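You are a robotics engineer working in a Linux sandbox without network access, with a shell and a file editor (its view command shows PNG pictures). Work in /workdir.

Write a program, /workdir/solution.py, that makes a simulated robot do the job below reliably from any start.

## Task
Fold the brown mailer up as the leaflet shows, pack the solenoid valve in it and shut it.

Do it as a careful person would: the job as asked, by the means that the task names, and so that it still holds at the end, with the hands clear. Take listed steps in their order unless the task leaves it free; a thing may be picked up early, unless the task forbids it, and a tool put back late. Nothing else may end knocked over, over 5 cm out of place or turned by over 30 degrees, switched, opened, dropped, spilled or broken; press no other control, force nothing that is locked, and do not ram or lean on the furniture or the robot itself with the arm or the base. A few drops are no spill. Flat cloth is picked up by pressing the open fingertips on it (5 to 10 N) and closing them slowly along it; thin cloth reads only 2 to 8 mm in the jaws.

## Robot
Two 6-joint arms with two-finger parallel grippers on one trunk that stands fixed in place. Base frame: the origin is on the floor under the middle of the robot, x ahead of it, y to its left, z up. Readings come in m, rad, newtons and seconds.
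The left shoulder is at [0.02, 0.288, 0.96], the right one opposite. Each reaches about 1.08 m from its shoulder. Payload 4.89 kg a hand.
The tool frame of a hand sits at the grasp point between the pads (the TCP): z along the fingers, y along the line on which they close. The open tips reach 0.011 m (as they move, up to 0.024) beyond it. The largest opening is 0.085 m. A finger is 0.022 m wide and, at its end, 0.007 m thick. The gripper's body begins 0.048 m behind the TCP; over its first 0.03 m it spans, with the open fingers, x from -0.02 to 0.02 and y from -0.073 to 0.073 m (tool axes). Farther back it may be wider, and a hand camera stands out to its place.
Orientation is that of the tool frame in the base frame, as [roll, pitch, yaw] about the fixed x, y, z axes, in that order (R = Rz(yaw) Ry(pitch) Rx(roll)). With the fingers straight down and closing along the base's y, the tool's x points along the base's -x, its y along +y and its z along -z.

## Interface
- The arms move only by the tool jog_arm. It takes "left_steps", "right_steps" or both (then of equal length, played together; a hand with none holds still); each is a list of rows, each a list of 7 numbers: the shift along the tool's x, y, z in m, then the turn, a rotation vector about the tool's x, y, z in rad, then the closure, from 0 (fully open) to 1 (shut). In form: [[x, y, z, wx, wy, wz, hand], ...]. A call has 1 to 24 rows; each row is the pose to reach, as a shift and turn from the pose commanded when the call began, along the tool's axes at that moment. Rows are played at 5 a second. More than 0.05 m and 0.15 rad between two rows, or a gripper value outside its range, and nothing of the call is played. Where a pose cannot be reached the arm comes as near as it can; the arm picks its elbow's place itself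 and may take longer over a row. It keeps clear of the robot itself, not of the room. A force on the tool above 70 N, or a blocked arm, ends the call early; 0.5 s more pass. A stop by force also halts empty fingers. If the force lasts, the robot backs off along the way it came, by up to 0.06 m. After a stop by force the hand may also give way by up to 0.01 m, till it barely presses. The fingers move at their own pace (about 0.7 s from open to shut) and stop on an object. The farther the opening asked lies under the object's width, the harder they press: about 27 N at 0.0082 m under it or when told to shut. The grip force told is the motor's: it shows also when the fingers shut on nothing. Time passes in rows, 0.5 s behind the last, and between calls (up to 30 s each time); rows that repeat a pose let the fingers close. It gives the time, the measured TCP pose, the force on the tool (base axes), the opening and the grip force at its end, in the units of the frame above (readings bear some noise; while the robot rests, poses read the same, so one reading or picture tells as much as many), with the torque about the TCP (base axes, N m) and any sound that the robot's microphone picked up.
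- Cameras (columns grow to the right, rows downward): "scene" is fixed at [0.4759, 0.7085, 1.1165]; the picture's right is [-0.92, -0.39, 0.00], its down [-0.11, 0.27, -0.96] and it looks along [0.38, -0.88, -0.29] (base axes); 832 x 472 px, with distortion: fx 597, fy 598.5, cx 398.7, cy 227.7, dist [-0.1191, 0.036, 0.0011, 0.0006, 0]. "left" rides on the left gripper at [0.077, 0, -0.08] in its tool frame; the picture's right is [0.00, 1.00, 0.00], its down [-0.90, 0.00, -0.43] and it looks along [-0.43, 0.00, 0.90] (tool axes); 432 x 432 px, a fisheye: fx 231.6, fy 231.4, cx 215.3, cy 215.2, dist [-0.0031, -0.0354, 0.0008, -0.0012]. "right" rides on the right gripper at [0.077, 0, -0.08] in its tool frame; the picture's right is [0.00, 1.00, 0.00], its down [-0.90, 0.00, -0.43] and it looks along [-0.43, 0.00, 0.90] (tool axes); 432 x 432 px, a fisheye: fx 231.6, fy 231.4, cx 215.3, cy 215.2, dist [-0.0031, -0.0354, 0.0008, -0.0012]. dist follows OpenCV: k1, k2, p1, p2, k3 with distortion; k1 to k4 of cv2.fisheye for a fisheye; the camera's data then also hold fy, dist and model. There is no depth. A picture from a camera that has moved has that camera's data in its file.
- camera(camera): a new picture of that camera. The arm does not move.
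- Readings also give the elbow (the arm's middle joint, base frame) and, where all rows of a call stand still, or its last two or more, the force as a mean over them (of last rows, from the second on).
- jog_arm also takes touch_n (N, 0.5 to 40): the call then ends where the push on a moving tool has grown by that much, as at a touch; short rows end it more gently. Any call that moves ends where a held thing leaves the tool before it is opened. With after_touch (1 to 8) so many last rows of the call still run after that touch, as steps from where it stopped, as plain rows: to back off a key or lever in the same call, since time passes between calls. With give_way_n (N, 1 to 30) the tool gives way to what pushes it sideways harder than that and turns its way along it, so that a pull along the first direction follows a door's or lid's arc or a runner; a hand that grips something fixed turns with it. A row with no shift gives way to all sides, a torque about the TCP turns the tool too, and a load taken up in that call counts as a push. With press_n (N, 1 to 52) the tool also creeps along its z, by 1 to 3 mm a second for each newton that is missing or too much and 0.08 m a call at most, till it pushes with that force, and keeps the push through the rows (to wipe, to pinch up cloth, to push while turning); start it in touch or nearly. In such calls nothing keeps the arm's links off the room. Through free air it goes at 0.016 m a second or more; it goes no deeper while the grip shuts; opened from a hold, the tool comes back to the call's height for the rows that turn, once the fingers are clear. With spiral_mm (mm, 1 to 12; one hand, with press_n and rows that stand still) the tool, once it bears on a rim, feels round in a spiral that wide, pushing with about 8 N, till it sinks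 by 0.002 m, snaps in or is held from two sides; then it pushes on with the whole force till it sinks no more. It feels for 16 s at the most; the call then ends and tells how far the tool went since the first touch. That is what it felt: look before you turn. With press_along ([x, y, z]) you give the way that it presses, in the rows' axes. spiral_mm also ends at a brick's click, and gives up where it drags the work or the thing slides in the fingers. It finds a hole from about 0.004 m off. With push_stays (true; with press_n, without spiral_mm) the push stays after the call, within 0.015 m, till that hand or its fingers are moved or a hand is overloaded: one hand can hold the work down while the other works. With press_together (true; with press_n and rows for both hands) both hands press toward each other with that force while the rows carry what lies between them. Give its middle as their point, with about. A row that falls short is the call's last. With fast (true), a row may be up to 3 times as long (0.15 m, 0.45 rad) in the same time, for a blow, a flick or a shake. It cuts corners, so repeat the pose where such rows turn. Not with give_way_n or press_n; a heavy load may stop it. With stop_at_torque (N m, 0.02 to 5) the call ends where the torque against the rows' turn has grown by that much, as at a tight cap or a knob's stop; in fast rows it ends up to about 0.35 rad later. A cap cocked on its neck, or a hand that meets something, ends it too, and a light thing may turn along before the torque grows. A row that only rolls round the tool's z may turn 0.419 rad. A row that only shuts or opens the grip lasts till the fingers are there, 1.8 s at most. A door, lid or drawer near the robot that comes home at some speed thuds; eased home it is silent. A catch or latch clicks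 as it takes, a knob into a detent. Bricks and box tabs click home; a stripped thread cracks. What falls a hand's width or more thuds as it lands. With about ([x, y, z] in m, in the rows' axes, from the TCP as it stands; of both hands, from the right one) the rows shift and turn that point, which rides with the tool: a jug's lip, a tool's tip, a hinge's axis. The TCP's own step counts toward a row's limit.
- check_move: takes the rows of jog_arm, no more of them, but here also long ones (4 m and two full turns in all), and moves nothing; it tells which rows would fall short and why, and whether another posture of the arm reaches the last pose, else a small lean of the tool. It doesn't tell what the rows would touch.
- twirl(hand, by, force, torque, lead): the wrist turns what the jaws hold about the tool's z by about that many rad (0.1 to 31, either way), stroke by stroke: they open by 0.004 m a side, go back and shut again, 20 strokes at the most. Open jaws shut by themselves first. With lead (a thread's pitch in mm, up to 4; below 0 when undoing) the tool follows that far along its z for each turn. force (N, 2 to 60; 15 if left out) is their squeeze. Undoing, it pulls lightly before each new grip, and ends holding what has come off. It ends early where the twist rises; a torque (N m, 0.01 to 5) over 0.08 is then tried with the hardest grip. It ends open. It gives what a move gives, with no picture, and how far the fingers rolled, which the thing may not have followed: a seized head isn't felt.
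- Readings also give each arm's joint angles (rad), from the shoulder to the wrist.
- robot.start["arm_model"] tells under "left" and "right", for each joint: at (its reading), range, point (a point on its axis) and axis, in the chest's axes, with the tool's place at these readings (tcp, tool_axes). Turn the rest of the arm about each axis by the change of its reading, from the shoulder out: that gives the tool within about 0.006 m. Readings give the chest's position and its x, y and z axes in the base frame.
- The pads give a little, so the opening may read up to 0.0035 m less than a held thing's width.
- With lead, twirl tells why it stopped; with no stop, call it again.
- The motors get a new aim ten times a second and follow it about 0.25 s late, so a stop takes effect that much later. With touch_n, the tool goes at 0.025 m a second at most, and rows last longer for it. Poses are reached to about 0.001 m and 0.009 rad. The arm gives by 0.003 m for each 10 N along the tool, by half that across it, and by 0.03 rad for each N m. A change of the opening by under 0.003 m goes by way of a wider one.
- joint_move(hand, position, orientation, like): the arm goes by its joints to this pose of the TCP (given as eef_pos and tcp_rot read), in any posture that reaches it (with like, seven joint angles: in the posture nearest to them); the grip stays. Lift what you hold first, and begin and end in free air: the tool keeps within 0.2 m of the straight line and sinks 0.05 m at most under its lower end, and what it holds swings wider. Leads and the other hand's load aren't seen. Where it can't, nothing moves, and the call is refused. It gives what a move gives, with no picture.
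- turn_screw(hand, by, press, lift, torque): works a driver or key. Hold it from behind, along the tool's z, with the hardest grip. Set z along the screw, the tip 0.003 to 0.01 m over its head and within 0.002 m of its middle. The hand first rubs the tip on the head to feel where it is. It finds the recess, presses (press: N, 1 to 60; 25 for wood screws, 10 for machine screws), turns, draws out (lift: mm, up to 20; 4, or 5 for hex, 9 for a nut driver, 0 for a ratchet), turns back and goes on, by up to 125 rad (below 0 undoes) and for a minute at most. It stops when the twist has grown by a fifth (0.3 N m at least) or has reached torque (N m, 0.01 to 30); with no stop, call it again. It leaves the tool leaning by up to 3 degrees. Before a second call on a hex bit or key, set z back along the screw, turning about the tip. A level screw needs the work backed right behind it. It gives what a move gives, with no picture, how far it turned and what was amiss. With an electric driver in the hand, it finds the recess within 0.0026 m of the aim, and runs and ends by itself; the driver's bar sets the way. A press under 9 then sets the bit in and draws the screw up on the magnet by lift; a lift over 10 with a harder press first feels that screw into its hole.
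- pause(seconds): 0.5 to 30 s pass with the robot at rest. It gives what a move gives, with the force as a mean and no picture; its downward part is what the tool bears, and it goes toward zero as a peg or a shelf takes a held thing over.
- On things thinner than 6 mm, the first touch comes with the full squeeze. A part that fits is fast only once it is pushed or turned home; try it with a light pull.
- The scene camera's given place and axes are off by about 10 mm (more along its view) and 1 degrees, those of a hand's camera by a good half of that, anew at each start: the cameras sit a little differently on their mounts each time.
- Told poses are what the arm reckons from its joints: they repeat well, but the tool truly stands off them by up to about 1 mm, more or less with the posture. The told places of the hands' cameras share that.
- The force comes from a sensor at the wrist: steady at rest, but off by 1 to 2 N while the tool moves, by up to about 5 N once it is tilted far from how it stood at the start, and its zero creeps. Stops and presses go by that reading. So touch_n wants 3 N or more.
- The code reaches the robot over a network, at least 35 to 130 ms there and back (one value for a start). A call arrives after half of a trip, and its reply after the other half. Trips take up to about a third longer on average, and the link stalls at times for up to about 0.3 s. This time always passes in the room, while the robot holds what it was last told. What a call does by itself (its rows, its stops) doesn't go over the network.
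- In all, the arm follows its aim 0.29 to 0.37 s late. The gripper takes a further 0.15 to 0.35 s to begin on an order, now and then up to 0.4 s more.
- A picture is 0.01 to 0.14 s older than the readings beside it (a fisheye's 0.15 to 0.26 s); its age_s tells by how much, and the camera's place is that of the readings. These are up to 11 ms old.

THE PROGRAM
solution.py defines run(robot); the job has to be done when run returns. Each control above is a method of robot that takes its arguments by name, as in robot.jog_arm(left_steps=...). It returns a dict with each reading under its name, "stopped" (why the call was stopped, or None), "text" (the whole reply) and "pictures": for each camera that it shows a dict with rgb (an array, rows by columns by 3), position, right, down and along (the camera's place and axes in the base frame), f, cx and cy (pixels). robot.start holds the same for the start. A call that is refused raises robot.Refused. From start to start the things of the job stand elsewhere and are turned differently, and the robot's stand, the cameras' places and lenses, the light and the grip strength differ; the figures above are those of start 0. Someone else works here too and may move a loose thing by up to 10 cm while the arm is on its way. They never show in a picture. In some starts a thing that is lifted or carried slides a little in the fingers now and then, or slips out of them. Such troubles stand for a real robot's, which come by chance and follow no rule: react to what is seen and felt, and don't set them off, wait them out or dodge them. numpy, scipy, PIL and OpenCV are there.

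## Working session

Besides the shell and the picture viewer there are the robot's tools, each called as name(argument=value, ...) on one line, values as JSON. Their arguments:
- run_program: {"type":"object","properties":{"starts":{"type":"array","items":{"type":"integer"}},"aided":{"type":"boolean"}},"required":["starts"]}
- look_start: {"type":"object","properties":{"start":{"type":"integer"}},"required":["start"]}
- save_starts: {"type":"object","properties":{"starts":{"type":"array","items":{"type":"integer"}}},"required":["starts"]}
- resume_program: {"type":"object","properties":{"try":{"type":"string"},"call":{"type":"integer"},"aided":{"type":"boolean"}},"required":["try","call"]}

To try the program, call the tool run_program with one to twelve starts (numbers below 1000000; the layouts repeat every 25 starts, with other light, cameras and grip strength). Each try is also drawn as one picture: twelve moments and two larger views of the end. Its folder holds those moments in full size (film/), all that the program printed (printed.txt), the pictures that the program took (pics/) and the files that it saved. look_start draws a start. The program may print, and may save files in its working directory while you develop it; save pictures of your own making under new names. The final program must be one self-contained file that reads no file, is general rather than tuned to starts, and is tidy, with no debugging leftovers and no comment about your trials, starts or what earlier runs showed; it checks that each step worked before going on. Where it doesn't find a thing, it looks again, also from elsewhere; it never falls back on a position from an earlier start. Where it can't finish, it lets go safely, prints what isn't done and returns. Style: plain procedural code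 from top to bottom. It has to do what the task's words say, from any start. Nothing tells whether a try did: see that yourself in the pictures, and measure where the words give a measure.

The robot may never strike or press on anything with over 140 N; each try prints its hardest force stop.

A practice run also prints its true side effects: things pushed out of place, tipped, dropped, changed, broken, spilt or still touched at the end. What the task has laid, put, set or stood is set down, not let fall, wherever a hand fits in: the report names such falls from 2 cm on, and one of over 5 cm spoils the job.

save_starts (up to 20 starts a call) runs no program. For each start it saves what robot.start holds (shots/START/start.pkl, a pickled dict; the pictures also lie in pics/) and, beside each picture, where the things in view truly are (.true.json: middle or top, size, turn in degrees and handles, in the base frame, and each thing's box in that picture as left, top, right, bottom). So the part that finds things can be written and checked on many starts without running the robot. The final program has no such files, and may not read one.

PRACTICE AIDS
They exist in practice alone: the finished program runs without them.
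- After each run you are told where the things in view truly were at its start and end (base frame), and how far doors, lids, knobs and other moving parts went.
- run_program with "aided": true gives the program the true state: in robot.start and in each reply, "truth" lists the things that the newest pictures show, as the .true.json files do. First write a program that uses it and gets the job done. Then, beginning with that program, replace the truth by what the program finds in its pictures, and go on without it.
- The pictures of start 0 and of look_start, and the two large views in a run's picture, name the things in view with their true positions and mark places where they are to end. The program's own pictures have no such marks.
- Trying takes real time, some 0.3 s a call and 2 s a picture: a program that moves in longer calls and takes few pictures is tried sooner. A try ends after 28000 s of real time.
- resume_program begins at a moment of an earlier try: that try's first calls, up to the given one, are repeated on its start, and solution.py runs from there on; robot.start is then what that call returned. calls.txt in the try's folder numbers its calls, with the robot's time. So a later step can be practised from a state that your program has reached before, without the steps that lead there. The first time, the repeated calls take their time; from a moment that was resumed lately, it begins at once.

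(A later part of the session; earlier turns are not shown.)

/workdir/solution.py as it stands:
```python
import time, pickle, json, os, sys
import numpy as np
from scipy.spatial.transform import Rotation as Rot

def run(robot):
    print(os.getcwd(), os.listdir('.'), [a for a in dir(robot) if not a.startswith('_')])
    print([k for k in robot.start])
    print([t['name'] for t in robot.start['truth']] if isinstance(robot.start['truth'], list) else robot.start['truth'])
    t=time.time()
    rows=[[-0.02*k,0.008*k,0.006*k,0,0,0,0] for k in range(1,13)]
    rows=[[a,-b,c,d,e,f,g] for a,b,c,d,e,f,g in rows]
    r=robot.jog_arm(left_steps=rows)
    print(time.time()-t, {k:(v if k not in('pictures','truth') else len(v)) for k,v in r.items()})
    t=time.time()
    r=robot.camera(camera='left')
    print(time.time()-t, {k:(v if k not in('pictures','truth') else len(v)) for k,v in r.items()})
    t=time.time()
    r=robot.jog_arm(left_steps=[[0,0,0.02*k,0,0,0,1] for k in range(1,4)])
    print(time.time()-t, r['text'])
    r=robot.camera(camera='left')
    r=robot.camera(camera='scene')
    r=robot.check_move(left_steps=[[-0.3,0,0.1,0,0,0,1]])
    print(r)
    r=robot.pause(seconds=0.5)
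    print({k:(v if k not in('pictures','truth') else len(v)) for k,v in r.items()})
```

View /workdir/tmp/a.png

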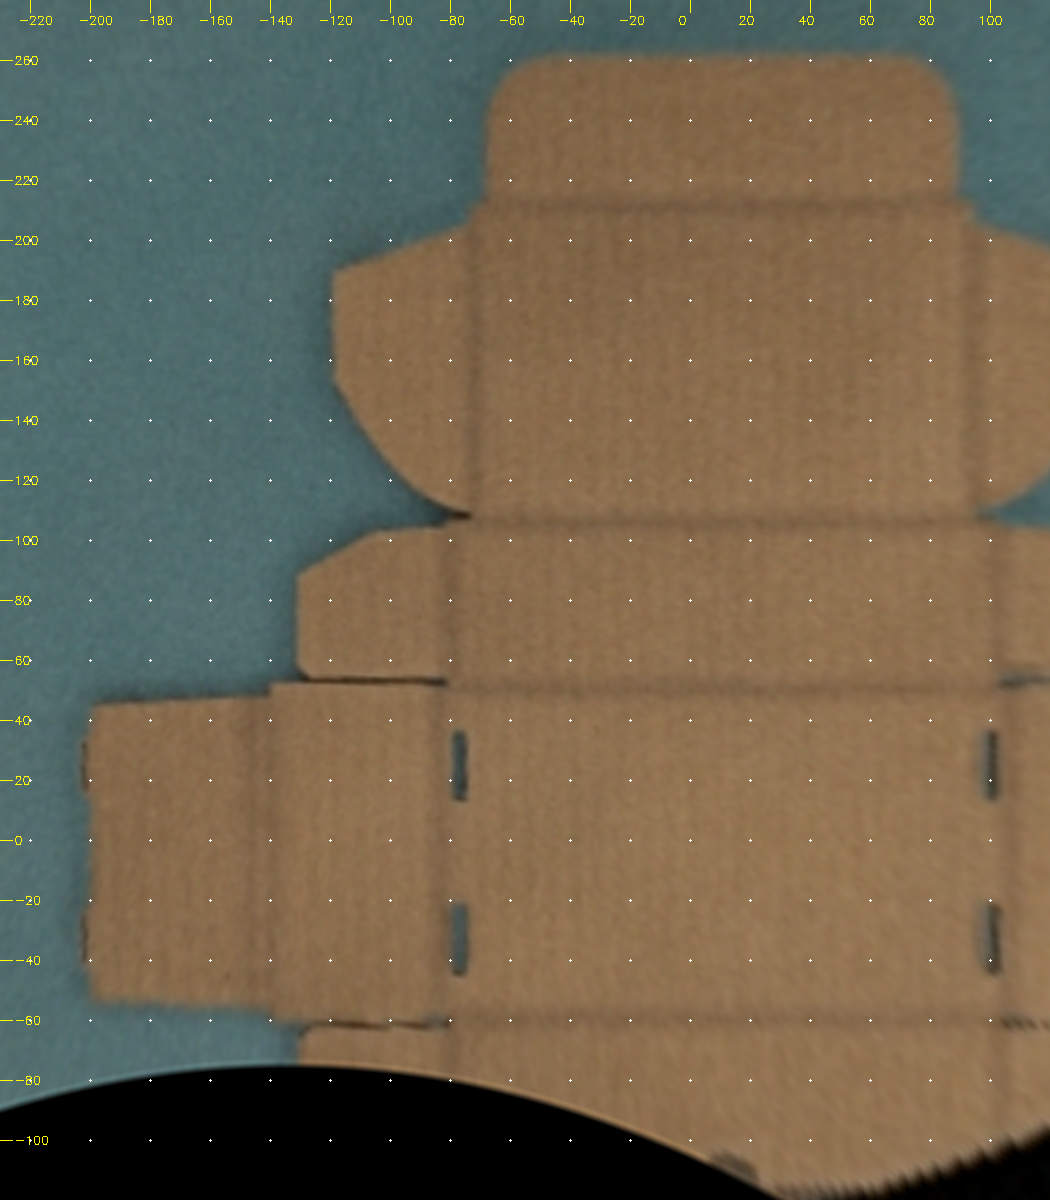

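```bash
cd /workdir; python3 -c "import mujoco" 2>&1; python3 -c "import matplotlib" 2>&1; which gcc g++ cc
cat > dev/base.py <<'E'
import time, pickle, json, os
import numpy as np
import cv2
from scipy.spatial.transform import Rotation as Rot

HANDS = ('left', 'right')
S = {}
TABLE = 0.740


def unit(v):
    v = np.asarray(v, float)
    return v / np.linalg.norm(v)


def frame(R, p):
    T = np.eye(4)
    T[:3, :3] = R
    T[:3, 3] = p
    return T


def rot(axis, deg):
    return Rot.from_rotvec(unit(axis) * np.radians(deg)).as_matrix()


def measured(hand):
    r = S['last']
    return frame(Rot.from_euler('xyz', r[hand + '_tcp_rot']).as_matrix(), r[hand + '_eef_pos'])


def force(hand):
    r = S['last']
    return np.array(r.get(hand + '_mean force', r[hand + '_ft_force']))


def begin(robot):
    S.update(robot=robot, last=robot.start, calls=0)
    S['aim'] = {h: measured(h) for h in HANDS}
    S['grip'] = {h: float(np.clip(1 - robot.start[h + '_width'] / 0.085, 0, 1)) for h in HANDS}


def tip_reach(grip):
    side = 0.0427 * (1 - grip) - 0.0057
    return 0.011 + np.sqrt(0.0575 ** 2 - side ** 2) - 0.044


def tool(M, tip, z, y, grip):
    """TCP pose from a fingertip place (mm) and tool axes in frame M."""
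    z = unit(z)
    y = unit(np.asarray(y, float) - np.dot(y, z) * z)
    R = np.column_stack([np.cross(y, z), y, z])
    return M @ frame(R, np.asarray(tip, float) / 1000 - z * tip_reach(grip)), grip


def between(A, B, t):
    w = Rot.from_matrix(A[:3, :3].T @ B[:3, :3]).as_rotvec()
    return frame(A[:3, :3] @ Rot.from_rotvec(w * t).as_matrix(), A[:3, 3] + t * (B[:3, 3] - A[:3, 3]))


def gap(A, B):
    return np.linalg.norm(A[:3, 3] - B[:3, 3]), Rot.from_matrix(A[:3, :3].T @ B[:3, :3]).magnitude()


def move(left=None, right=None, step=0.04, turn=0.14, rest=0, **options):
    ways = {h: (w if isinstance(w, list) else [w]) for h, w in zip(HANDS, (left, right)) if w is not None}
    n = max(len(w) for w in ways.values())
    rows = {h: [] for h in ways}
    at = {h: (S['aim'][h], S['grip'][h]) for h in ways}
    for i in range(n):
        to = {h: w[min(i, len(w) - 1)] for h, w in ways.items()}
        k = 1
        for h in ways:
            d, a = gap(at[h][0], to[h][0])
            k = max(k, int(np.ceil(d / step - 1e-6)), int(np.ceil(a / turn - 1e-6)))
        for h in ways:
            for j in range(1, k + 1):
                rows[h].append((between(at[h][0], to[h][0], j / k), at[h][1] + (to[h][1] - at[h][1]) * j / k))
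        at = to
    for h in ways:
        rows[h] += [rows[h][-1]] * rest
    total = len(next(iter(rows.values())))
    for i in range(0, total, 24):
        args = {}
        for h in ways:
            inv = np.linalg.inv(S['aim'][h])
            args[h + '_steps'] = [[*map(float, (inv @ T)[:3, 3]), *map(float, Rot.from_matrix((inv @ T)[:3, :3]).as_rotvec()), float(np.clip(g, 0, 1))]
                                  for T, g in rows[h][i:i + 24]]
        r = S['last'] = S['robot'].jog_arm(**args, **options)
        S['calls'] += 1
        odd = r['stopped'] or 'out of reach' in r['text'] or 'short' in r['text']
        for h in ways:
            S['aim'][h], S['grip'][h] = rows[h][i:i + 24][-1]
            if odd or 'press_n' in options:
                S['aim'][h] = measured(h)
        extra = [l for l in r['text'].split('\n') if not l.startswith(('clock', 'chest', 'left_', 'right_', 'left joints', 'right joints'))]
        if extra or odd:
            print('   !', S['calls'], r['stopped'], extra)
        if odd:
            return False
    return True


def look(name):
    S['calls'] += 1
    r = S['robot'].camera(camera=name)
    if 'truth' in r:
        S['last']['truth'] = r['truth']
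    return r['pictures'][name]


def wait(seconds):
    S['calls'] += 1
    S['last'] = S['robot'].pause(seconds=seconds)


SHORT = {'front wall': 'F', 'back wall': 'B', 'lid': 'lid', 'tuck flap': 'tuck', 'left front ear': 'LFe', 'right front ear': 'RFe', 'left back ear': 'LBe', 'right back ear': 'RBe',
         'left outer wall': 'Lo', 'left wall top': 'Lt', 'left inner wall': 'Li', 'right outer wall': 'Ro', 'right wall top': 'Rt', 'right inner wall': 'Ri', 'left lid wing': 'Lw', 'right lid wing': 'Rw'}


def truth():
    return {t['name']: t for t in S['last'].get('truth', [])}


def true_frame():
    t = truth()
    m = t['brown mailer']
    yaw = np.radians(m['yaw'])
    c = np.array(m['centre'])
    num = 0j
    for name, p in {'left outer wall': -93.2, 'right outer wall': 93.2, 'front wall': -54j, 'back wall': 54j}.items():
        if 'brown mailer ' + name in t:
            d = np.array(t['brown mailer ' + name]['pivot']) - c
            num += complex(d[0], d[1]) * np.conj(p)
    if num != 0:
        yaw += 0.5 * np.angle(num * np.exp(-1j * yaw))
    return frame(rot([0, 0, 1], np.degrees(yaw)), [c[0], c[1], TABLE])


def show(label, M=None, hands=HANDS):
    t = truth()
    s = f"[{S['calls']} {S['last'].get('clock', 0):.0f}s] {label}:"
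    if 'brown mailer' in t:
        m = t['brown mailer']
        s += f" box {m['centre']} y{m['yaw']:.0f} t{m['tilt']}"
    s += ' ' + ' '.join(f"{k}={t['brown mailer ' + n]['now']:.0f}" for n, k in SHORT.items() if 'brown mailer ' + n in t and abs(t['brown mailer ' + n]['now']) > 0.6)
    if M is not None:
        for h in hands:
            T = np.linalg.inv(M) @ measured(h)
            w = S['last'][h + '_width']
            tip = (T[:3, 3] + T[:3, 2] * tip_reach(1 - w / 0.0854)) * 1000
            s += f" | {h[0]} tip {np.round(tip, 1).tolist()} F {np.round(M[:3, :3].T @ force(h), 1).tolist()} w{w * 1000:.1f}"
    print(s, flush=True)
E
cat > dev/e1.py <<'E'
def run(robot):
    begin(robot)
    M = true_frame()
    D = [0, 0, -1]
    # tool y along -X: camera toward the robot
    move(right=[tool(M, [0, 0, 150], D, [-1, 0, 0], 0), tool(M, [0, 0, 15], D, [-1, 0, 0], 0)], rest=2)
    show('above', M, ['right'])
    move(right=tool(M, [0, 0, -5], D, [-1, 0, 0], 0), step=0.002, touch_n=4)
    show('touch', M, ['right'])
    wait(1); show('rest', M, ['right'])
    T, g = S['aim']['right'], 0
    N = frame(np.eye(3), [0.03, 0, 0])
    move(right=(N @ T, 0), step=0.005, rest=2); show('slid', M, ['right'])
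    M2 = N @ M
    Q = M2 @ frame(rot([0, 0, 1], 20), [0, 0, 0]) @ np.linalg.inv(M2)
    move(right=(Q @ N @ T, 0), turn=0.04, rest=2); show('turned', M, ['right'])
    move(right=(N @ T, 0), turn=0.04, rest=2); show('back', M, ['right'])
    M = true_frame()
    move(right=tool(M, [0, 0, 20], D, [-1, 0, 0], 0))
    move(right=tool(M, [50, 0, 20], [-0.4, 0, -1], [0, -1, 0], 1), rest=3)
    move(right=tool(M, [50, 0, 0], [-0.4, 0, -1], [0, -1, 0], 1), step=0.002, touch_n=4)
    show('touch2', M, ['right'])
    move(right=(frame(np.eye(3), [0, 0, -0.002]) @ S['aim']['right'], 1), rest=3)
    show('press', M, ['right'])
    Y = [-1, 0, 0]
    move(left=[tool(M, [-230, 0, 150], D, Y, 1), tool(M, [-230, 0, 10], D, Y, 1)], rest=2)
    show('l above', M)
    move(left=tool(M, [-230, 0, -5], D, Y, 1), step=0.002, touch_n=3)
    wait(0.5); show('l table', M, ['left'])
    move(left=tool(M, [-230, 0, 1], D, Y, 1), rest=3); show('l up', M, ['left'])
    for x in (-219, -217, -216, -215, -214):
        move(left=tool(M, [x, 0, 1], D, Y, 1), rest=3); show('push', M, ['left'])
    look('scene')
    for a in (2, 4, 8, 12, 20, 30):
        r = 214 - 7.5 - 93
        move(left=tool(M, [-93 - 7.5 - r * np.cos(np.radians(a)), 0, 1 + r * np.sin(np.radians(a))], D, Y, 1), rest=3, step=0.004); show('lift %d' % a, M, ['left'])
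    look('scene'); look('left')
    show('end', M)
E
cat > mk.sh <<'E'
#!/bin/bash
cd /workdir; cat dev/base.py > solution.py; for f in "$@"; do echo >> solution.py; echo >> solution.py; cat dev/$f.py >> solution.py; done; python3 -m py_compile solution.py
E
chmod +x mk.sh; ./mk.sh e1
```

```text
Traceback (most recent call last):
  File "<string>", line 1, in <module>
    import matplotlib
ModuleNotFoundError: No module named 'matplotlib'which: no gcc in (/usr/local/sbin:/usr/local/bin:/usr/sbin:/usr/bin:/sbin:/bin)
which: no g++ in (/usr/local/sbin:/usr/local/bin:/usr/sbin:/usr/bin:/sbin:/bin)
which: no cc in (/usr/local/sbin:/usr/local/bin:/usr/sbin:/usr/bin:/sbin:/bin)
```

run_program(starts=[7], aided=true)

```text
start 7: the program ran to its end; ended at 51 s after 28 calls; force stops 0; side effects: mailer is still touched; picture: runs/004_start7/film.png
truly, at the start (base frame, m): brown mailer middle [0.755, -0.081, 0.741], turned -88.0 degrees; solenoid valve middle [0.885, -0.391, 0.753], turned -27.0 degrees; brown mailer inside top [0.759, -0.081, 0.743], turned -88.0 degrees; brown mailer left front ear middle [0.67, 0.029, 0.741], turned to -0.0 degrees (shut 90.0, open 0.0); brown mailer left wall top middle [0.748, 0.071, 0.741], turned to 0.0 degrees (shut 90.0, open 0.0); brown mailer left inner wall middle [0.747, 0.101, 0.741], turned to 0.0 degrees (shut 90.0, open 0.0); brown mailer left outer wall middle [0.75, 0.04, 0.741], turned to -0.0 degrees (shut 90.0, open 0.0); brown mailer front wall middle [0.674, -0.084, 0.741], turned to 0.0 degrees (shut 90.0, open 0.0); brown mailer right front ear middle [0.68, -0.198, 0.741], turned to -0.0 degrees (shut 90.0, open 0.0); brown mailer right inner wall middle [0.763, -0.263, 0.741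], turned to 0.0 degrees (shut 90.0, open 0.0); brown mailer right wall top middle [0.761, -0.232, 0.741], turned to 0.0 degrees (shut 90.0, open 0.0); brown mailer left back ear middle [0.83, 0.036, 0.741], turned to 0.0 degrees (shut 90.0, open 0.0); brown mailer right outer wall middle [0.76, -0.202, 0.741], turned to -0.0 degrees (shut 90.0, open 0.0); brown mailer back wall middle [0.836, -0.077, 0.741], turned to -0.0 degrees (shut 90.0, open 0.0); brown mailer left lid wing middle [0.913, 0.028, 0.741], turned to 0.0 degrees (shut 90.0, open 0.0)
truly, at the end (base frame, m): brown mailer middle [0.757, -0.081, 0.741], turned -87.0 degrees; brown mailer inside top [0.761, -0.081, 0.743], turned -87.0 degrees; brown mailer right outer wall middle [0.763, -0.202, 0.741], turned to 0.0 degrees (shut 90.0, open 0.0); brown mailer left inner wall middle [0.748, 0.101, 0.741], turned to 0.0 degrees (shut 90.0, open 0.0); brown mailer left wall top middle [0.749, 0.07, 0.741], turned to -0.0 degrees (shut 90.0, open 0.0); brown mailer right wall top middle [0.765, -0.233, 0.742], turned to -0.0 degrees (shut 90.0, open 0.0); brown mailer right back ear middle [0.843, -0.191, 0.742], turned to 0.0 degrees (shut 90.0, open 0.0); brown mailer right front ear middle [0.683, -0.199, 0.742], turned to 0.0 degrees (shut 90.0, open 0.0); brown mailer back wall middle [0.839, -0.077, 0.741], turned to -0.0 degrees (shut 90.0, open 0.0); brown mailer front wall middle [0.676, -0.085, 0.742], turned to 0.0 degrees (shut 90.0, open 0.0); brown mailer left outer wall middle [0.751, 0.04, 0.741], turned to -0.0 degrees (shut 90.0, open 0.0); brown mailer right inner wall middle [0.766, -0.263, 0.742], turned to -0.0 degrees (shut 90.0, open 0.0); brown mailer left back ear middle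 [0.831, 0.036, 0.742], turned to 0.0 degrees (shut 90.0, open 0.0); brown mailer left front ear middle [0.671, 0.028, 0.742], turned to -0.0 degrees (shut 90.0, open 0.0); brown mailer right lid wing middle [0.924, -0.175, 0.742], turned to 0.0 degrees (shut 90.0, open 0.0); brown mailer lid middle [0.918, -0.073, 0.741], turned to -0.0 degrees (shut 90.0, open 0.0)
truly, parts that move: brown mailer left front ear turns from 90 (shut) to 0 (open) degrees: -0 at the start, -0 to -0 on the way, -0 at the end; brown mailer left wall top turns from 90 (shut) to 0 (open) degrees: 0 at the start, 0 to 0 on the way, -0 at the end; brown mailer left inner wall turns from 90 (shut) to 0 (open) degrees: 0 at the start, 0 to 0 on the way, 0 at the end; brown mailer left outer wall turns from 90 (shut) to 0 (open) degrees: -0 at the start, -0 to -0 on the way, -0 at the end; brown mailer front wall turns from 90 (shut) to 0 (open) degrees: 0 at the start, 0 to 0 on the way, 0 at the end; brown mailer right front ear turns from 90 (shut) to 0 (open) degrees: -0 at the start, -0 to -0 on the way, 0 at the end; brown mailer right inner wall turns from 90 (shut) to 0 (open) degrees: 0 at the start, 0 to 0 on the way, -0 at the end; brown mailer right wall top turns from 90 (shut) to 0 (open) degrees: 0 at the start, 0 to 0 on the way, -0 at the end
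t hand): the force on the tool changed by as much as was asked; the commanded pose now lies on the row's line, as far along as the tool got ["stopped in row 10 (right hand): the force on the tool changed by as much as was asked; the commanded pose now lies on the row's line, as far along as the tool got"]
[9 23s] touch2: box [0.757, -0.081, 0.741] y-87 t0  | r tip [50.1, 0.7, 6.9] F [0.2, 0.9, 0.5] w0.0
[10 25s] press: box [0.757, -0.081, 0.741] y-87 t0  | r tip [50.1, 0.7, 6.8] F [0.5, -0.3, 3.9] w0.0
[11 28s] l above: box [0.757, -0.081, 0.741] y-87 t0  | l tip [-229.8, 0.0, 9.9] F [0.0, 0.7, 0.6] w0.0 | r tip [50.1, 0.7, 6.8] F [0.0, -0.5, 3.8] w0.0
   ! 12 stopped in row 8 (left hand): the force on the tool changed by as much as was asked; the commanded pose now lies on the row's line, as far along as the tool got ["stopped in row 8 (left hand): the force on the tool changed by as much as was asked; the commanded pose now lies on the row's line, as far along as the tool got"]
[13 31s] l table: box [0.757, -0.081, 0.741] y-87 t0  | l tip [-229.9, -0.5, -0.8] F [-0.0, 0.3, 0.9] w0.0
[14 32s] l up: box [0.757, -0.081, 0.741] y-87 t0  | l tip [-229.9, 0.5, 1.1] F [0.0, 0.3, 0.2] w0.0
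[15 34s] push: box [0.757, -0.081, 0.741] y-87 t0  | l tip [-219.3, 0.6, 0.9] F [-0.0, 0.5, 0.6] w0.0
[16 35s] push: box [0.757, -0.081, 0.741] y-87 t0  | l tip [-217.6, 0.8, 0.7] F [-0.6, 0.5, 0.9] w0.0
[17 37s] push: box [0.757, -0.081, 0.741] y-87 t0  | l tip [-216.6, 1.2, 0.9] F [-0.9, 0.1, 0.6] w0.0
[18 38s] push: box [0.757, -0.081, 0.741] y-87 t0  | l tip [-215.2, 0.4, 0.9] F [-0.6, -0.1, 0.5] w0.0
[19 40s] push: box [0.757, -0.081, 0.741] y-87 t0  | l tip [-214.6, 0.5, 0.8] F [-0.8, -0.5, 0.3] w0.0
[21 41s] lift 2: box [0.757, -0.081, 0.741] y-87 t0  | l tip [-214.5, 0.4, 5.0] F [-0.3, -0.1, 0.1] w0.0
[22 43s] lift 4: box [0.757, -0.081, 0.741] y-87 t0  | l tip [-214.4, 0.5, 8.9] F [0.1, 0.2, -0.3] w0.0
[23 44s] lift 8: box [0.757, -0.081, 0.741] y-87 t0  | l tip [-213.5, 0.8, 16.9] F [0.1, 0.5, -0.2] w0.0
[24 46s] lift 12: box [0.757, -0.081, 0.741] y-87 t0  | l tip [-211.7, 0.9, 24.6] F [-0.4, -0.0, 0.1] w0.0
[25 48s] lift 20: box [0.757, -0.081, 0.741] y-87 t0  | l tip [-207.7, 0.4, 39.3] F [0.6, 0.1, -0.5] w0.0
[26 50s] lift 30: box [0.757, -0.081, 0.741] y-87 t0  | l tip [-199.3, 0.3, 57.4] F [-0.1, -0.1, 0.0] w0.0
[28 50s] end: box [0.757, -0.081, 0.741] y-87 t0  | l tip [-199.3, 0.3, 57.4] F [-0.1, -0.1, 0.0] w0.0 | r tip [50.2, 0.8, 6.9] F [0.5, 0.5, 0.0] w0.0
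```

```bash
cd /workdir; cut -c1-260 runs/004_start7/printed.txt | head -14; python3 -c "
from PIL import Image
import glob
f=sorted(glob.glob('runs/004_start7/pics/*scene.png'));print(f)
a=Image.open(f[1]);a.save('tmp/a.png')"
```

```text
[1 4s] above: box [0.755, -0.081, 0.741] y-88 t0  | r tip [0.4, -0.0, 14.6] F [0.0, 0.3, 0.1] w85.3
   ! 2 stopped in row 9 (right hand): the force on the tool changed by as much as was asked; the commanded pose now lies on the row's line, as far along as the tool got ["stopped in row 9 (right hand): the force on the tool changed by as much as was asked; the
[2 6s] touch: box [0.755, -0.081, 0.741] y-88 t0  | r tip [0.3, -0.2, 2.7] F [-0.1, 0.0, 1.3] w85.3
[3 8s] rest: box [0.755, -0.081, 0.741] y-88 t0  | r tip [0.4, -0.2, 2.8] F [0.1, -0.2, 0.8] w85.3
[4 10s] slid: box [0.757, -0.081, 0.742] y-87 t0  | r tip [1.3, 29.3, 2.9] F [0.1, -0.3, -0.1] w85.3
[5 13s] turned: box [0.757, -0.081, 0.741] y-87 t0  | r tip [1.1, 30.0, 2.9] F [0.0, -0.1, -0.1] w85.3
[6 16s] back: box [0.757, -0.081, 0.741] y-87 t0  | r tip [1.2, 30.0, 2.9] F [0.1, -0.3, -0.2] w85.3
   ! 9 stopped in row 10 (right hand): the force on the tool changed by as much as was asked; the commanded pose now lies on the row's line, as far along as the tool got ["stopped in row 10 (right hand): the force on the tool changed by as much as was asked; t
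[9 23s] touch2: box [0.757, -0.081, 0.741] y-87 t0  | r tip [50.1, 0.7, 6.9] F [0.2, 0.9, 0.5] w0.0
[10 25s] press: box [0.757, -0.081, 0.741] y-87 t0  | r tip [50.1, 0.7, 6.8] F [0.5, -0.3, 3.9] w0.0
[11 28s] l above: box [0.757, -0.081, 0.741] y-87 t0  | l tip [-229.8, 0.0, 9.9] F [0.0, 0.7, 0.6] w0.0 | r tip [50.1, 0.7, 6.8] F [0.0, -0.5, 3.8] w0.0
   ! 12 stopped in row 8 (left hand): the force on the tool changed by as much as was asked; the commanded pose now lies on the row's line, as far along as the tool got ["stopped in row 8 (left hand): the force on the tool changed by as much as was asked; the 
[13 31s] l table: box [0.757, -0.081, 0.741] y-87 t0  | l tip [-229.9, -0.5, -0.8] F [-0.0, 0.3, 0.9] w0.0
[14 32s] l up: box [0.757, -0.081, 0.741] y-87 t0  | l tip [-229.9, 0.5, 1.1] F [0.0, 0.3, 0.2] w0.0
['runs/004_start7/pics/000_scene.png', 'runs/004_start7/pics/026_scene.png', 'runs/004_start7/pics/034_scene.png']
```

View /workdir/tmp/a.png

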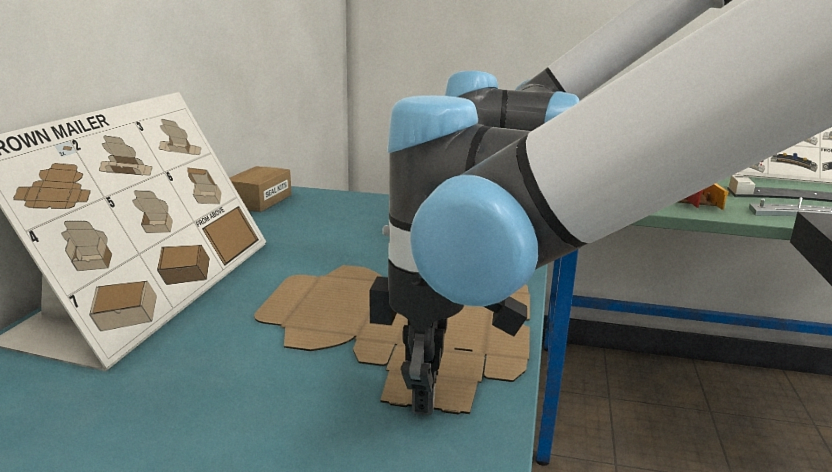

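```bash
cd /workdir; python3 - <<'E'
s=open('dev/base.py').read()
s=s.replace("print('   !', S['calls'], r['stopped'], extra)","log('   !', S['calls'], [e[:150] for e in extra])")
s=s.replace("    print(s, flush=True)","    log(s)")
s=s.replace("def unit(v):","def log(*a):\n    with open('log.txt', 'a') as f:\n        print(*a, file=f)\n\n\ndef unit(v):")
open('dev/base.py','w').write(s)
E
cat > dev/e1.py <<'E'
def hold(h):
    return (S['aim'][h], S['grip'][h])

def run(robot):
    begin(robot)
    M = true_frame()
    D = [0, 0, -1]
    move(right=[tool(M, [0, 0, 150], D, [-1, 0, 0], 0), tool(M, [0, 0, 6], D, [-1, 0, 0], 0)], rest=2)
    move(right=hold('right'), rest=8, press_n=8)
    show('pressed', M, ['right'])
    wait(1); show('rest', M, ['right'])
    T, g = S['aim']['right'], 0
    N = frame(np.eye(3), [0.03, 0, 0])
    move(right=(N @ T, 0), step=0.005, rest=2, press_n=8); show('slid', M, ['right'])
    T = S['aim']['right']
    move(right=(T @ frame(rot([0, 0, 1], 20), [0, 0, 0]), 0), turn=0.04, rest=2, press_n=8); show('turned', M, ['right'])
    T = S['aim']['right']
    move(right=(T @ frame(rot([0, 0, 1], -20), [0, 0, 0]), 0), turn=0.04, rest=2, press_n=8); show('back', M, ['right'])
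    M = true_frame()
    move(right=tool(M, [0, 0, 20], D, [-1, 0, 0], 0))
    move(right=tool(M, [50, 0, 20], [-0.4, 0, -1], [0, -1, 0], 1), rest=3)
    move(right=tool(M, [50, 0, 8], [-0.4, 0, -1], [0, -1, 0], 1))
    move(right=hold('right'), rest=8, press_n=20, push_stays=True, press_along=list(S['aim']['right'][:3, :3].T @ D))
    show('press', M, ['right'])
    Y = [-1, 0, 0]
    move(left=[tool(M, [-230, 0, 150], D, Y, 1), tool(M, [-230, 0, 10], D, Y, 1)], rest=2)
    show('l above', M)
    move(left=tool(M, [-230, 0, 0.5], D, Y, 1), rest=3); show('l up', M)
    for x in (-216, -214, -213, -212):
        move(left=tool(M, [x, 0, 0.5], D, Y, 1), rest=3); show('push', M)
    for a in (1, 2, 4, 8, 12, 20, 30):
        r = 212 - 7.5 - 93
        move(left=tool(M, [-93 - 7.5 - r * np.cos(np.radians(a)), 0, 0.5 + r * np.sin(np.radians(a))], D, Y, 1), rest=3, step=0.004); show('lift %d' % a, M)
    look('scene'); look('left')
    show('end', M)
E
./mk.sh e1
cat > last.sh <<'E'
#!/bin/bash
ls -d /workdir/runs/*/ | sort | tail -${1:-1} | head -1
E
chmod +x last.sh
```

```text
(no output)
```

run_program(starts=[7], aided=true)

```text
start 7: the program ran to its end; ended at 48 s after 25 calls; force stops 0; side effects: mailer is still touched; picture: runs/005_start7/film.png
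truly, at the start (base frame, m): brown mailer middle [0.755, -0.081, 0.741], turned -88.0 degrees; solenoid valve middle [0.885, -0.391, 0.753], turned -27.0 degrees; brown mailer inside top [0.759, -0.081, 0.743], turned -88.0 degrees; brown mailer left front ear middle [0.67, 0.029, 0.741], turned to -0.0 degrees (shut 90.0, open 0.0); brown mailer left wall top middle [0.748, 0.071, 0.741], turned to 0.0 degrees (shut 90.0, open 0.0); brown mailer left inner wall middle [0.747, 0.101, 0.741], turned to 0.0 degrees (shut 90.0, open 0.0); brown mailer left outer wall middle [0.75, 0.04, 0.741], turned to -0.0 degrees (shut 90.0, open 0.0); brown mailer front wall middle [0.674, -0.084, 0.741], turned to 0.0 degrees (shut 90.0, open 0.0); brown mailer right front ear middle [0.68, -0.198, 0.741], turned to -0.0 degrees (shut 90.0, open 0.0); brown mailer right inner wall middle [0.763, -0.263, 0.741], turned to 0.0 degrees (shut 90.0, open 0.0); brown mailer right wall top middle [0.761, -0.232, 0.741], turned to 0.0 degrees (shut 90.0, open 0.0); brown mailer left back ear middle [0.83, 0.036, 0.741], turned to 0.0 degrees (shut 90.0, open 0.0); brown mailer right outer wall middle [0.76, -0.202, 0.741], turned to -0.0 degrees (shut 90.0, open 0.0); brown mailer back wall middle [0.836, -0.077, 0.741], turned to -0.0 degrees (shut 90.0, open 0.0); brown mailer left lid wing middle [0.913, 0.028, 0.741], turned to 0.0 degrees (shut 90.0, open 0.0)
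truly, at the end (base frame, m): brown mailer middle [0.779, -0.08, 0.741], turned -87.0 degrees; brown mailer inside top [0.783, -0.079, 0.743], turned -87.0 degrees; brown mailer right outer wall middle [0.785, -0.2, 0.742], turned to 0.5 degrees (shut 90.0, open 0.0); brown mailer left inner wall middle [0.77, 0.102, 0.742], turned to -0.0 degrees (shut 90.0, open 0.0); brown mailer left wall top middle [0.772, 0.072, 0.742], turned to -0.0 degrees (shut 90.0, open 0.0); brown mailer right wall top middle [0.786, -0.231, 0.742], turned to -0.0 degrees (shut 90.0, open 0.0); brown mailer right front ear middle [0.704, -0.197, 0.742], turned to 0.0 degrees (shut 90.0, open 0.0); brown mailer right back ear middle [0.864, -0.189, 0.741], turned to 0.0 degrees (shut 90.0, open 0.0); brown mailer front wall middle [0.698, -0.083, 0.742], turned to 0.2 degrees (shut 90.0, open 0.0); brown mailer back wall middle [0.861, -0.076, 0.741], turned to 0.0 degrees (shut 90.0, open 0.0); brown mailer left outer wall middle [0.773, 0.041, 0.741], turned to 0.0 degrees (shut 90.0, open 0.0); brown mailer right inner wall middle [0.788, -0.262, 0.742], turned to -0.0 degrees (shut 90.0, open 0.0); brown mailer left back ear middle [0.854, 0.038, 0.742], turned to 0.0 degrees (shut 90.0, open 0.0); brown mailer left front ear middle [0.693, 0.03, 0.742], turned to 0.0 degrees (shut 90.0, open 0.0); brown mailer right lid wing middle [0.946, -0.174, 0.742], turned to 0.0 degrees (shut 90.0, open 0.0); brown mailer lid middle [0.94, -0.072, 0.742], turned to -0.0 degrees (shut 90.0, open 0.0)
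truly, parts that move: brown mailer left front ear turns from 90 (shut) to 0 (open) degrees: -0 at the start, -0 to -0 on the way, 0 at the end; brown mailer left wall top turns from 90 (shut) to 0 (open) degrees: 0 at the start, 0 to 0 on the way, -0 at the end; brown mailer left inner wall turns from 90 (shut) to 0 (open) degrees: 0 at the start, 0 to 0 on the way, -0 at the end; brown mailer left outer wall turns from 90 (shut) to 0 (open) degrees: -0 at the start, -0 to 0.2 on the way, 0 at the end; brown mailer front wall turns from 90 (shut) to 0 (open) degrees: 0 at the start, 0 to 0.2 on the way, 0.2 at the end; brown mailer right front ear turns from 90 (shut) to 0 (open) degrees: -0 at the start, -0 to -0 on the way, 0 at the end; brown mailer right inner wall turns from 90 (shut) to 0 (open) degrees: 0 at the start, 0 to 0 on the way, -0 at the end; brown mailer right wall top turns from 90 (shut) to 0 (open) degrees: 0 at the start, 0 to 0 on the way, -0 at the end
```

```bash
cd $(/workdir/last.sh); cat log.txt
```

```text
[2 7s] pressed: box [0.755, -0.081, 0.741] y-88 t0  | r tip [0.3, -0.1, 2.7] F [0.7, -2.2, 7.1] w85.6
[3 8s] rest: box [0.755, -0.081, 0.741] y-88 t0  | r tip [0.2, -0.1, 2.7] F [0.7, -2.7, 8.4] w85.6
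[4 10s] slid: box [0.779, -0.08, 0.741] y-88 t0  | r tip [1.4, 30.0, 2.6] F [0.1, -3.2, 7.9] w86.1
[5 13s] turned: box [0.779, -0.079, 0.741] y-88 t0  | r tip [2.1, 30.7, 2.6] F [-0.1, 0.4, 7.6] w86.1
[6 16s] back: box [0.779, -0.079, 0.741] y-87 t0  | r tip [1.7, 30.9, 2.5] F [-0.1, 0.1, 7.8] w86.1
[10 24s] press: box [0.778, -0.08, 0.741] y-87 t0  | r tip [50.5, -1.2, 6.4] F [0.5, -4.3, 18.1] w0.0
[11 27s] l above: box [0.779, -0.08, 0.741] y-87 t0  | l tip [-230.4, -0.4, 9.8] F [-0.1, 0.5, 0.4] w0.0 | r tip [50.5, -1.1, 6.4] F [0.1, -4.5, 19.0] w0.0
[12 29s] l up: box [0.779, -0.08, 0.741] y-87 t0  | l tip [-230.4, -0.8, 1.0] F [-0.4, 0.5, 0.6] w0.0 | r tip [50.5, -1.1, 6.4] F [0.1, -4.4, 18.9] w0.0
[13 30s] push: box [0.779, -0.08, 0.741] y-87 t0  | l tip [-216.6, -0.9, 1.2] F [-0.3, 0.0, 0.4] w0.0 | r tip [50.6, -1.0, 6.4] F [0.5, -4.2, 18.9] w0.0
[14 32s] push: box [0.779, -0.08, 0.741] y-87 t0  | l tip [-214.2, -0.5, 1.1] F [-0.4, -0.3, 0.1] w0.0 | r tip [50.6, -1.0, 6.4] F [0.1, -4.0, 18.8] w0.0
[15 33s] push: box [0.779, -0.08, 0.741] y-87 t0  | l tip [-213.2, -0.3, 0.5] F [0.0, -0.4, 0.4] w0.0 | r tip [50.5, -1.0, 6.4] F [0.0, -3.9, 18.8] w0.0
[16 36s] push: box [0.779, -0.08, 0.741] y-87 t0  | l tip [-211.8, 0.1, 1.5] F [-0.4, 0.0, 1.7] w0.0 | r tip [50.6, -0.9, 6.4] F [0.1, -3.9, 18.8] w0.0
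[17 37s] lift 1: box [0.779, -0.08, 0.741] y-87 t0  | l tip [-211.9, -0.4, 2.0] F [-0.1, 0.2, 0.5] w0.0 | r tip [50.5, -0.8, 6.4] F [0.3, -5.4, 20.8] w0.0
[18 39s] lift 2: box [0.779, -0.08, 0.741] y-87 t0  | l tip [-211.5, -0.2, 3.7] F [-0.1, -0.5, -0.0] w0.0 | r tip [50.5, -0.8, 6.4] F [0.4, -5.3, 20.9] w0.0
[19 40s] lift 4: box [0.779, -0.08, 0.741] y-87 t0  | l tip [-212.0, -0.3, 7.8] F [-0.2, -0.4, 0.1] w0.0 | r tip [50.6, -0.7, 6.4] F [0.2, -5.2, 20.9] w0.0
[20 42s] lift 8: box [0.779, -0.08, 0.741] y-87 t0  | l tip [-211.2, -0.5, 15.4] F [0.2, 0.1, 0.1] w0.0 | r tip [50.6, -0.7, 6.4] F [0.3, -5.0, 21.1] w0.0
[21 44s] lift 12: box [0.779, -0.08, 0.741] y-87 t0  | l tip [-209.8, -0.3, 23.1] F [-0.1, -0.2, -0.1] w0.0 | r tip [50.5, -0.5, 6.2] F [0.3, -4.7, 21.0] w0.0
[22 46s] lift 20: box [0.779, -0.08, 0.741] y-87 t0  | l tip [-205.4, -0.2, 38.2] F [0.1, 0.3, 0.1] w0.0 | r tip [50.5, -0.5, 6.2] F [0.3, -4.6, 20.9] w0.0
[23 48s] lift 30: box [0.779, -0.08, 0.741] y-87 t0  | l tip [-197.5, -0.4, 55.3] F [-0.2, 0.1, -0.0] w0.0 | r tip [50.5, -0.4, 6.2] F [0.3, -4.3, 20.7] w0.0
[25 48s] end: box [0.779, -0.08, 0.741] y-87 t0  | l tip [-197.5, -0.4, 55.3] F [-0.2, 0.1, -0.0] w0.0 | r tip [50.5, -0.4, 6.2] F [0.3, -4.3, 20.7] w0.0
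```

```bash
cd /workdir; python3 -c "
from PIL import Image
import numpy as np
def g(p,box,s):
    a=Image.open(p).convert('RGB').crop(box); a=a.resize((int(a.width*s),int(a.height*s)),Image.LANCZOS)
    return Image.fromarray((255*(np.array(a)/255.)**0.5).astype('uint8'))
W=Image.new('RGB',(1400,600))
W.paste(g('shots/5/pics/000_scene.png',(440,0,640,180),3.3),(0,0))
W.paste(g('shots/11/pics/000_scene.png',(160,0,380,190),3.15),(670,0))
W.save('tmp/a.png')"
```

```text
(no output)
```

View /workdir/tmp/a.png

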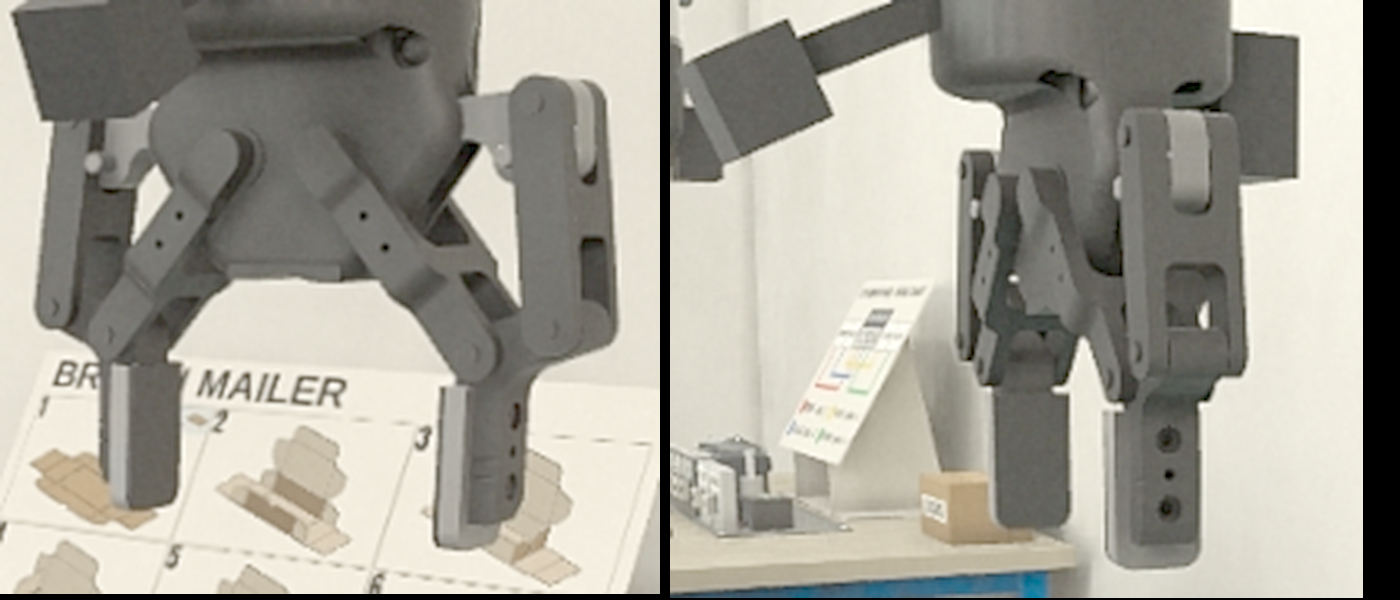

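```bash
cd /workdir; cat >> dev/base.py <<'E'


def hold(h):
    return (S['aim'][h], S['grip'][h])
E
cat > dev/e1.py <<'E'
def run(robot):
    begin(robot)
    look('scene')
    M = true_frame()
    D = [0, 0, -1]
    Y = [0, -1, 0]
    move(left=tool(M, [-230, 0, 10], D, Y, 1), rest=2)
    for z in (1, 0, -1, -2):
        move(left=tool(M, [-230, 0, z], D, Y, 1), rest=3); show('down %d' % z, M)
    move(left=tool(M, [-230, 0, -0.5], D, Y, 1), rest=3)
    for x in (-222, -220, -219, -218, -217, -216, -215):
        move(left=tool(M, [x, 0, -0.5], D, Y, 1), rest=3); show('push %d' % x, M)
        if force('left')[1] > 5: break
    for a in (1, 2, 4, 8, 12, 20, 30):
        r = -x - 11 - 93
        move(left=tool(M, [-93 - 11 - r * np.cos(np.radians(a)), 0, -0.5 + r * np.sin(np.radians(a))], D, Y, 1), rest=3, step=0.004); show('lift %d' % a, M)
    look('scene'); look('left')
    show('end', M)
E
./mk.sh e1
```

```text
(no output)
```

resume_program(try="005_start7", call=11, aided=true)

```text
start 7: the program ran to its end; ended at 58 s after 21 calls; force stops 0; side effects: mailer is still touched; picture: runs/006_start7/film.png
truly, at the start (base frame, m): brown mailer middle [0.755, -0.081, 0.741], turned -88.0 degrees; solenoid valve middle [0.885, -0.391, 0.753], turned -27.0 degrees; brown mailer inside top [0.759, -0.081, 0.743], turned -88.0 degrees; brown mailer left front ear middle [0.67, 0.029, 0.741], turned to -0.0 degrees (shut 90.0, open 0.0); brown mailer left wall top middle [0.748, 0.071, 0.741], turned to 0.0 degrees (shut 90.0, open 0.0); brown mailer left inner wall middle [0.747, 0.101, 0.741], turned to 0.0 degrees (shut 90.0, open 0.0); brown mailer left outer wall middle [0.75, 0.04, 0.741], turned to -0.0 degrees (shut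 90.0, open 0.0); brown mailer front wall middle [0.674, -0.084, 0.741], turned to 0.0 degrees (shut 90.0, open 0.0); brown mailer right front ear middle [0.68, -0.198, 0.741], turned to -0.0 degrees (shut 90.0, open 0.0); brown mailer right inner wall middle [0.763, -0.263, 0.741], turned to 0.0 degrees (shut 90.0, open 0.0); brown mailer right wall top middle [0.761, -0.232, 0.741], turned to 0.0 degrees (shut 90.0, open 0.0); brown mailer left back ear middle [0.83, 0.036, 0.741], turned to 0.0 degrees (shut 90.0, open 0.0); brown mailer right outer wall middle [0.76, -0.202, 0.741], turned to -0.0 degrees (shut 90.0, open 0.0); brown mailer back wall middle [0.836, -0.077, 0.741], turned to -0.0 degrees (shut 90.0, open 0.0); brown mailer left lid wing middle [0.913, 0.028, 0.741], turned to 0.0 degrees (shut 90.0, open 0.0)
truly, at the end (base frame, m): brown mailer middle [0.779, -0.08, 0.741], turned -87.0 degrees; brown mailer right outer wall middle [0.785, -0.201, 0.742], turned to 0.4 degrees (shut 90.0, open 0.0); brown mailer left inner wall middle [0.771, 0.102, 0.742], turned to -0.2 degrees (shut 90.0, open 0.0); brown mailer left wall top middle [0.772, 0.072, 0.742], turned to -0.3 degrees (shut 90.0, open 0.0); brown mailer right wall top middle [0.787, -0.232, 0.742], turned to -0.0 degrees (shut 90.0, open 0.0); brown mailer right front ear middle [0.705, -0.197, 0.742], turned to 0.0 degrees (shut 90.0, open 0.0); brown mailer right back ear middle [0.865, -0.19, 0.742], turned to 0.0 degrees (shut 90.0, open 0.0); brown mailer front wall middle [0.698, -0.084, 0.742], turned to 0.2 degrees (shut 90.0, open 0.0); brown mailer back wall middle [0.861, -0.076, 0.741], turned to 0.0 degrees (shut 90.0, open 0.0); brown mailer left outer wall middle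 [0.774, 0.041, 0.742], turned to 0.4 degrees (shut 90.0, open 0.0); brown mailer right inner wall middle [0.788, -0.262, 0.742], turned to -0.0 degrees (shut 90.0, open 0.0); brown mailer left front ear middle [0.694, 0.03, 0.742], turned to 0.0 degrees (shut 90.0, open 0.0); brown mailer left back ear middle [0.854, 0.037, 0.742], turned to 0.0 degrees (shut 90.0, open 0.0); brown mailer right lid wing middle [0.946, -0.174, 0.742], turned to 0.0 degrees (shut 90.0, open 0.0); brown mailer lid middle [0.941, -0.072, 0.742], turned to -0.0 degrees (shut 90.0, open 0.0); brown mailer left lid wing middle [0.937, 0.029, 0.742], turned to 0.0 degrees (shut 90.0, open 0.0)
truly, parts that move: brown mailer left front ear turns from 90 (shut) to 0 (open) degrees: -0 at the start, -0 to -0 on the way, 0 at the end; brown mailer left wall top turns from 90 (shut) to 0 (open) degrees: 0 at the start, -0.3 to 9 on the way, -0.3 at the end; brown mailer left inner wall turns from 90 (shut) to 0 (open) degrees: 0 at the start, -0.2 to 8.2 on the way, -0.2 at the end; brown mailer left outer wall turns from 90 (shut) to 0 (open) degrees: -0 at the start, -0 to 11.3 on the way, 0.4 at the end; brown mailer front wall turns from 90 (shut) to 0 (open) degrees: 0 at the start, 0 to 0.2 on the way, 0.2 at the end; brown mailer right front ear turns from 90 (shut) to 0 (open) degrees: -0 at the start, -0 to -0 on the way, 0 at the end; brown mailer right inner wall turns from 90 (shut) to 0 (open) degrees: 0 at the start, 0 to 0 on the way, -0 at the end; brown mailer right wall top turns from 90 (shut) to 0 (open) degrees: 0 at the start, 0 to 0 on the way, -0 at the end
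```

```bash
cd $(/workdir/last.sh); pwd; cat log.txt
```

```text
/workdir/runs/006_start7
[3 32s] down 1: box [0.779, -0.08, 0.741] y-87 t0  | l tip [-229.8, -0.2, 1.5] F [0.1, 0.3, 0.6] w0.0 | r tip [49.3, -0.9, 6.2] F [0.1, -3.9, 18.9] w0.0
[4 34s] down 0: box [0.779, -0.08, 0.741] y-87 t0  | l tip [-229.4, 0.1, 0.4] F [0.2, 0.3, 0.7] w0.0 | r tip [49.3, -0.8, 6.2] F [0.1, -3.9, 18.9] w0.0
[5 35s] down -1: box [0.779, -0.08, 0.741] y-87 t0  | l tip [-229.7, -0.2, -0.9] F [-0.4, 0.5, 1.6] w0.0 | r tip [49.3, -0.8, 6.2] F [0.1, -3.8, 18.8] w0.0
[6 37s] down -2: box [0.779, -0.08, 0.741] y-87 t0  | l tip [-229.8, 0.3, -0.9] F [-0.1, -0.4, 2.4] w0.0 | r tip [49.3, -0.7, 6.2] F [0.2, -3.8, 18.7] w0.0
[8 40s] push -222: box [0.779, -0.08, 0.741] y-87 t0  | l tip [-221.1, -0.1, -0.2] F [-0.4, -0.3, 0.4] w0.0 | r tip [49.3, -0.7, 6.2] F [0.2, -5.4, 20.8] w0.0
[9 41s] push -220: box [0.779, -0.08, 0.741] y-87 t0  | l tip [-219.7, 0.1, -0.1] F [-0.2, -0.0, 0.4] w0.0 | r tip [49.3, -0.6, 6.2] F [0.2, -5.4, 21.1] w0.0
[10 43s] push -219: box [0.779, -0.08, 0.741] y-87 t0  | l tip [-219.2, -0.1, 0.1] F [-1.0, 0.4, 0.0] w0.0 | r tip [49.3, -0.6, 6.2] F [0.3, -5.1, 21.0] w0.0
[11 44s] push -218: box [0.779, -0.08, 0.741] y-87 t0  | l tip [-219.1, -0.1, -0.3] F [-3.0, 0.8, -0.0] w0.0 | r tip [49.4, -0.4, 6.2] F [0.3, -5.0, 20.9] w0.0
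[12 46s] push -217: box [0.779, -0.08, 0.741] y-87 t0  | l tip [-219.0, -0.1, -0.4] F [-6.0, -0.2, 1.5] w0.0 | r tip [49.4, -0.4, 6.2] F [0.5, -4.7, 20.7] w0.0
[13 47s] lift 1: box [0.779, -0.08, 0.741] y-87 t0  | l tip [-218.8, 0.1, 1.2] F [-5.7, 0.2, 0.1] w0.0 | r tip [49.6, -0.3, 6.3] F [0.6, -4.6, 20.7] w0.0
[14 49s] lift 2: box [0.779, -0.08, 0.741] y-87 t0 Lo=1 | l tip [-218.7, 0.1, 3.6] F [-4.8, -0.0, -0.0] w0.0 | r tip [49.6, -0.3, 6.3] F [0.7, -4.4, 20.5] w0.0
[15 50s] lift 4: box [0.779, -0.08, 0.741] y-87 t0 Lo=2 Lt=2 Li=2 | l tip [-218.5, 0.5, 7.9] F [-5.3, -0.6, 0.2] w0.0 | r tip [49.7, -0.2, 6.3] F [1.0, -4.2, 20.6] w0.0
[16 52s] lift 8: box [0.779, -0.08, 0.741] y-87 t0 Lo=4 Lt=5 Li=4 | l tip [-217.2, 0.7, 15.6] F [-5.5, -0.7, -0.0] w0.0 | r tip [49.8, -0.1, 6.3] F [1.3, -3.9, 20.6] w0.0
[17 54s] lift 12: box [0.779, -0.08, 0.741] y-87 t0 Lo=6 Lt=6 Li=6 | l tip [-215.8, 0.4, 23.3] F [-4.3, 0.5, 0.8] w0.0 | r tip [49.8, -0.0, 6.3] F [1.4, -3.7, 20.5] w0.0
[18 56s] lift 20: box [0.779, -0.08, 0.741] y-87 t0 Lo=11 Lt=9 Li=8 | l tip [-210.6, 0.6, 38.9] F [-3.0, -0.1, 0.0] w0.0 | r tip [49.8, -0.0, 6.3] F [1.3, -3.6, 20.4] w0.0
[19 58s] lift 30: box [0.779, -0.08, 0.741] y-87 t0  | l tip [-201.4, -0.3, 56.4] F [-0.5, 0.2, 0.2] w0.0 | r tip [49.8, 0.1, 6.3] F [1.2, -3.5, 20.5] w0.0
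[21 58s] end: box [0.779, -0.08, 0.741] y-87 t0  | l tip [-201.4, -0.3, 56.4] F [-0.5, 0.2, 0.2] w0.0 | r tip [49.8, 0.1, 6.3] F [1.2, -3.5, 20.5] w0.0
```

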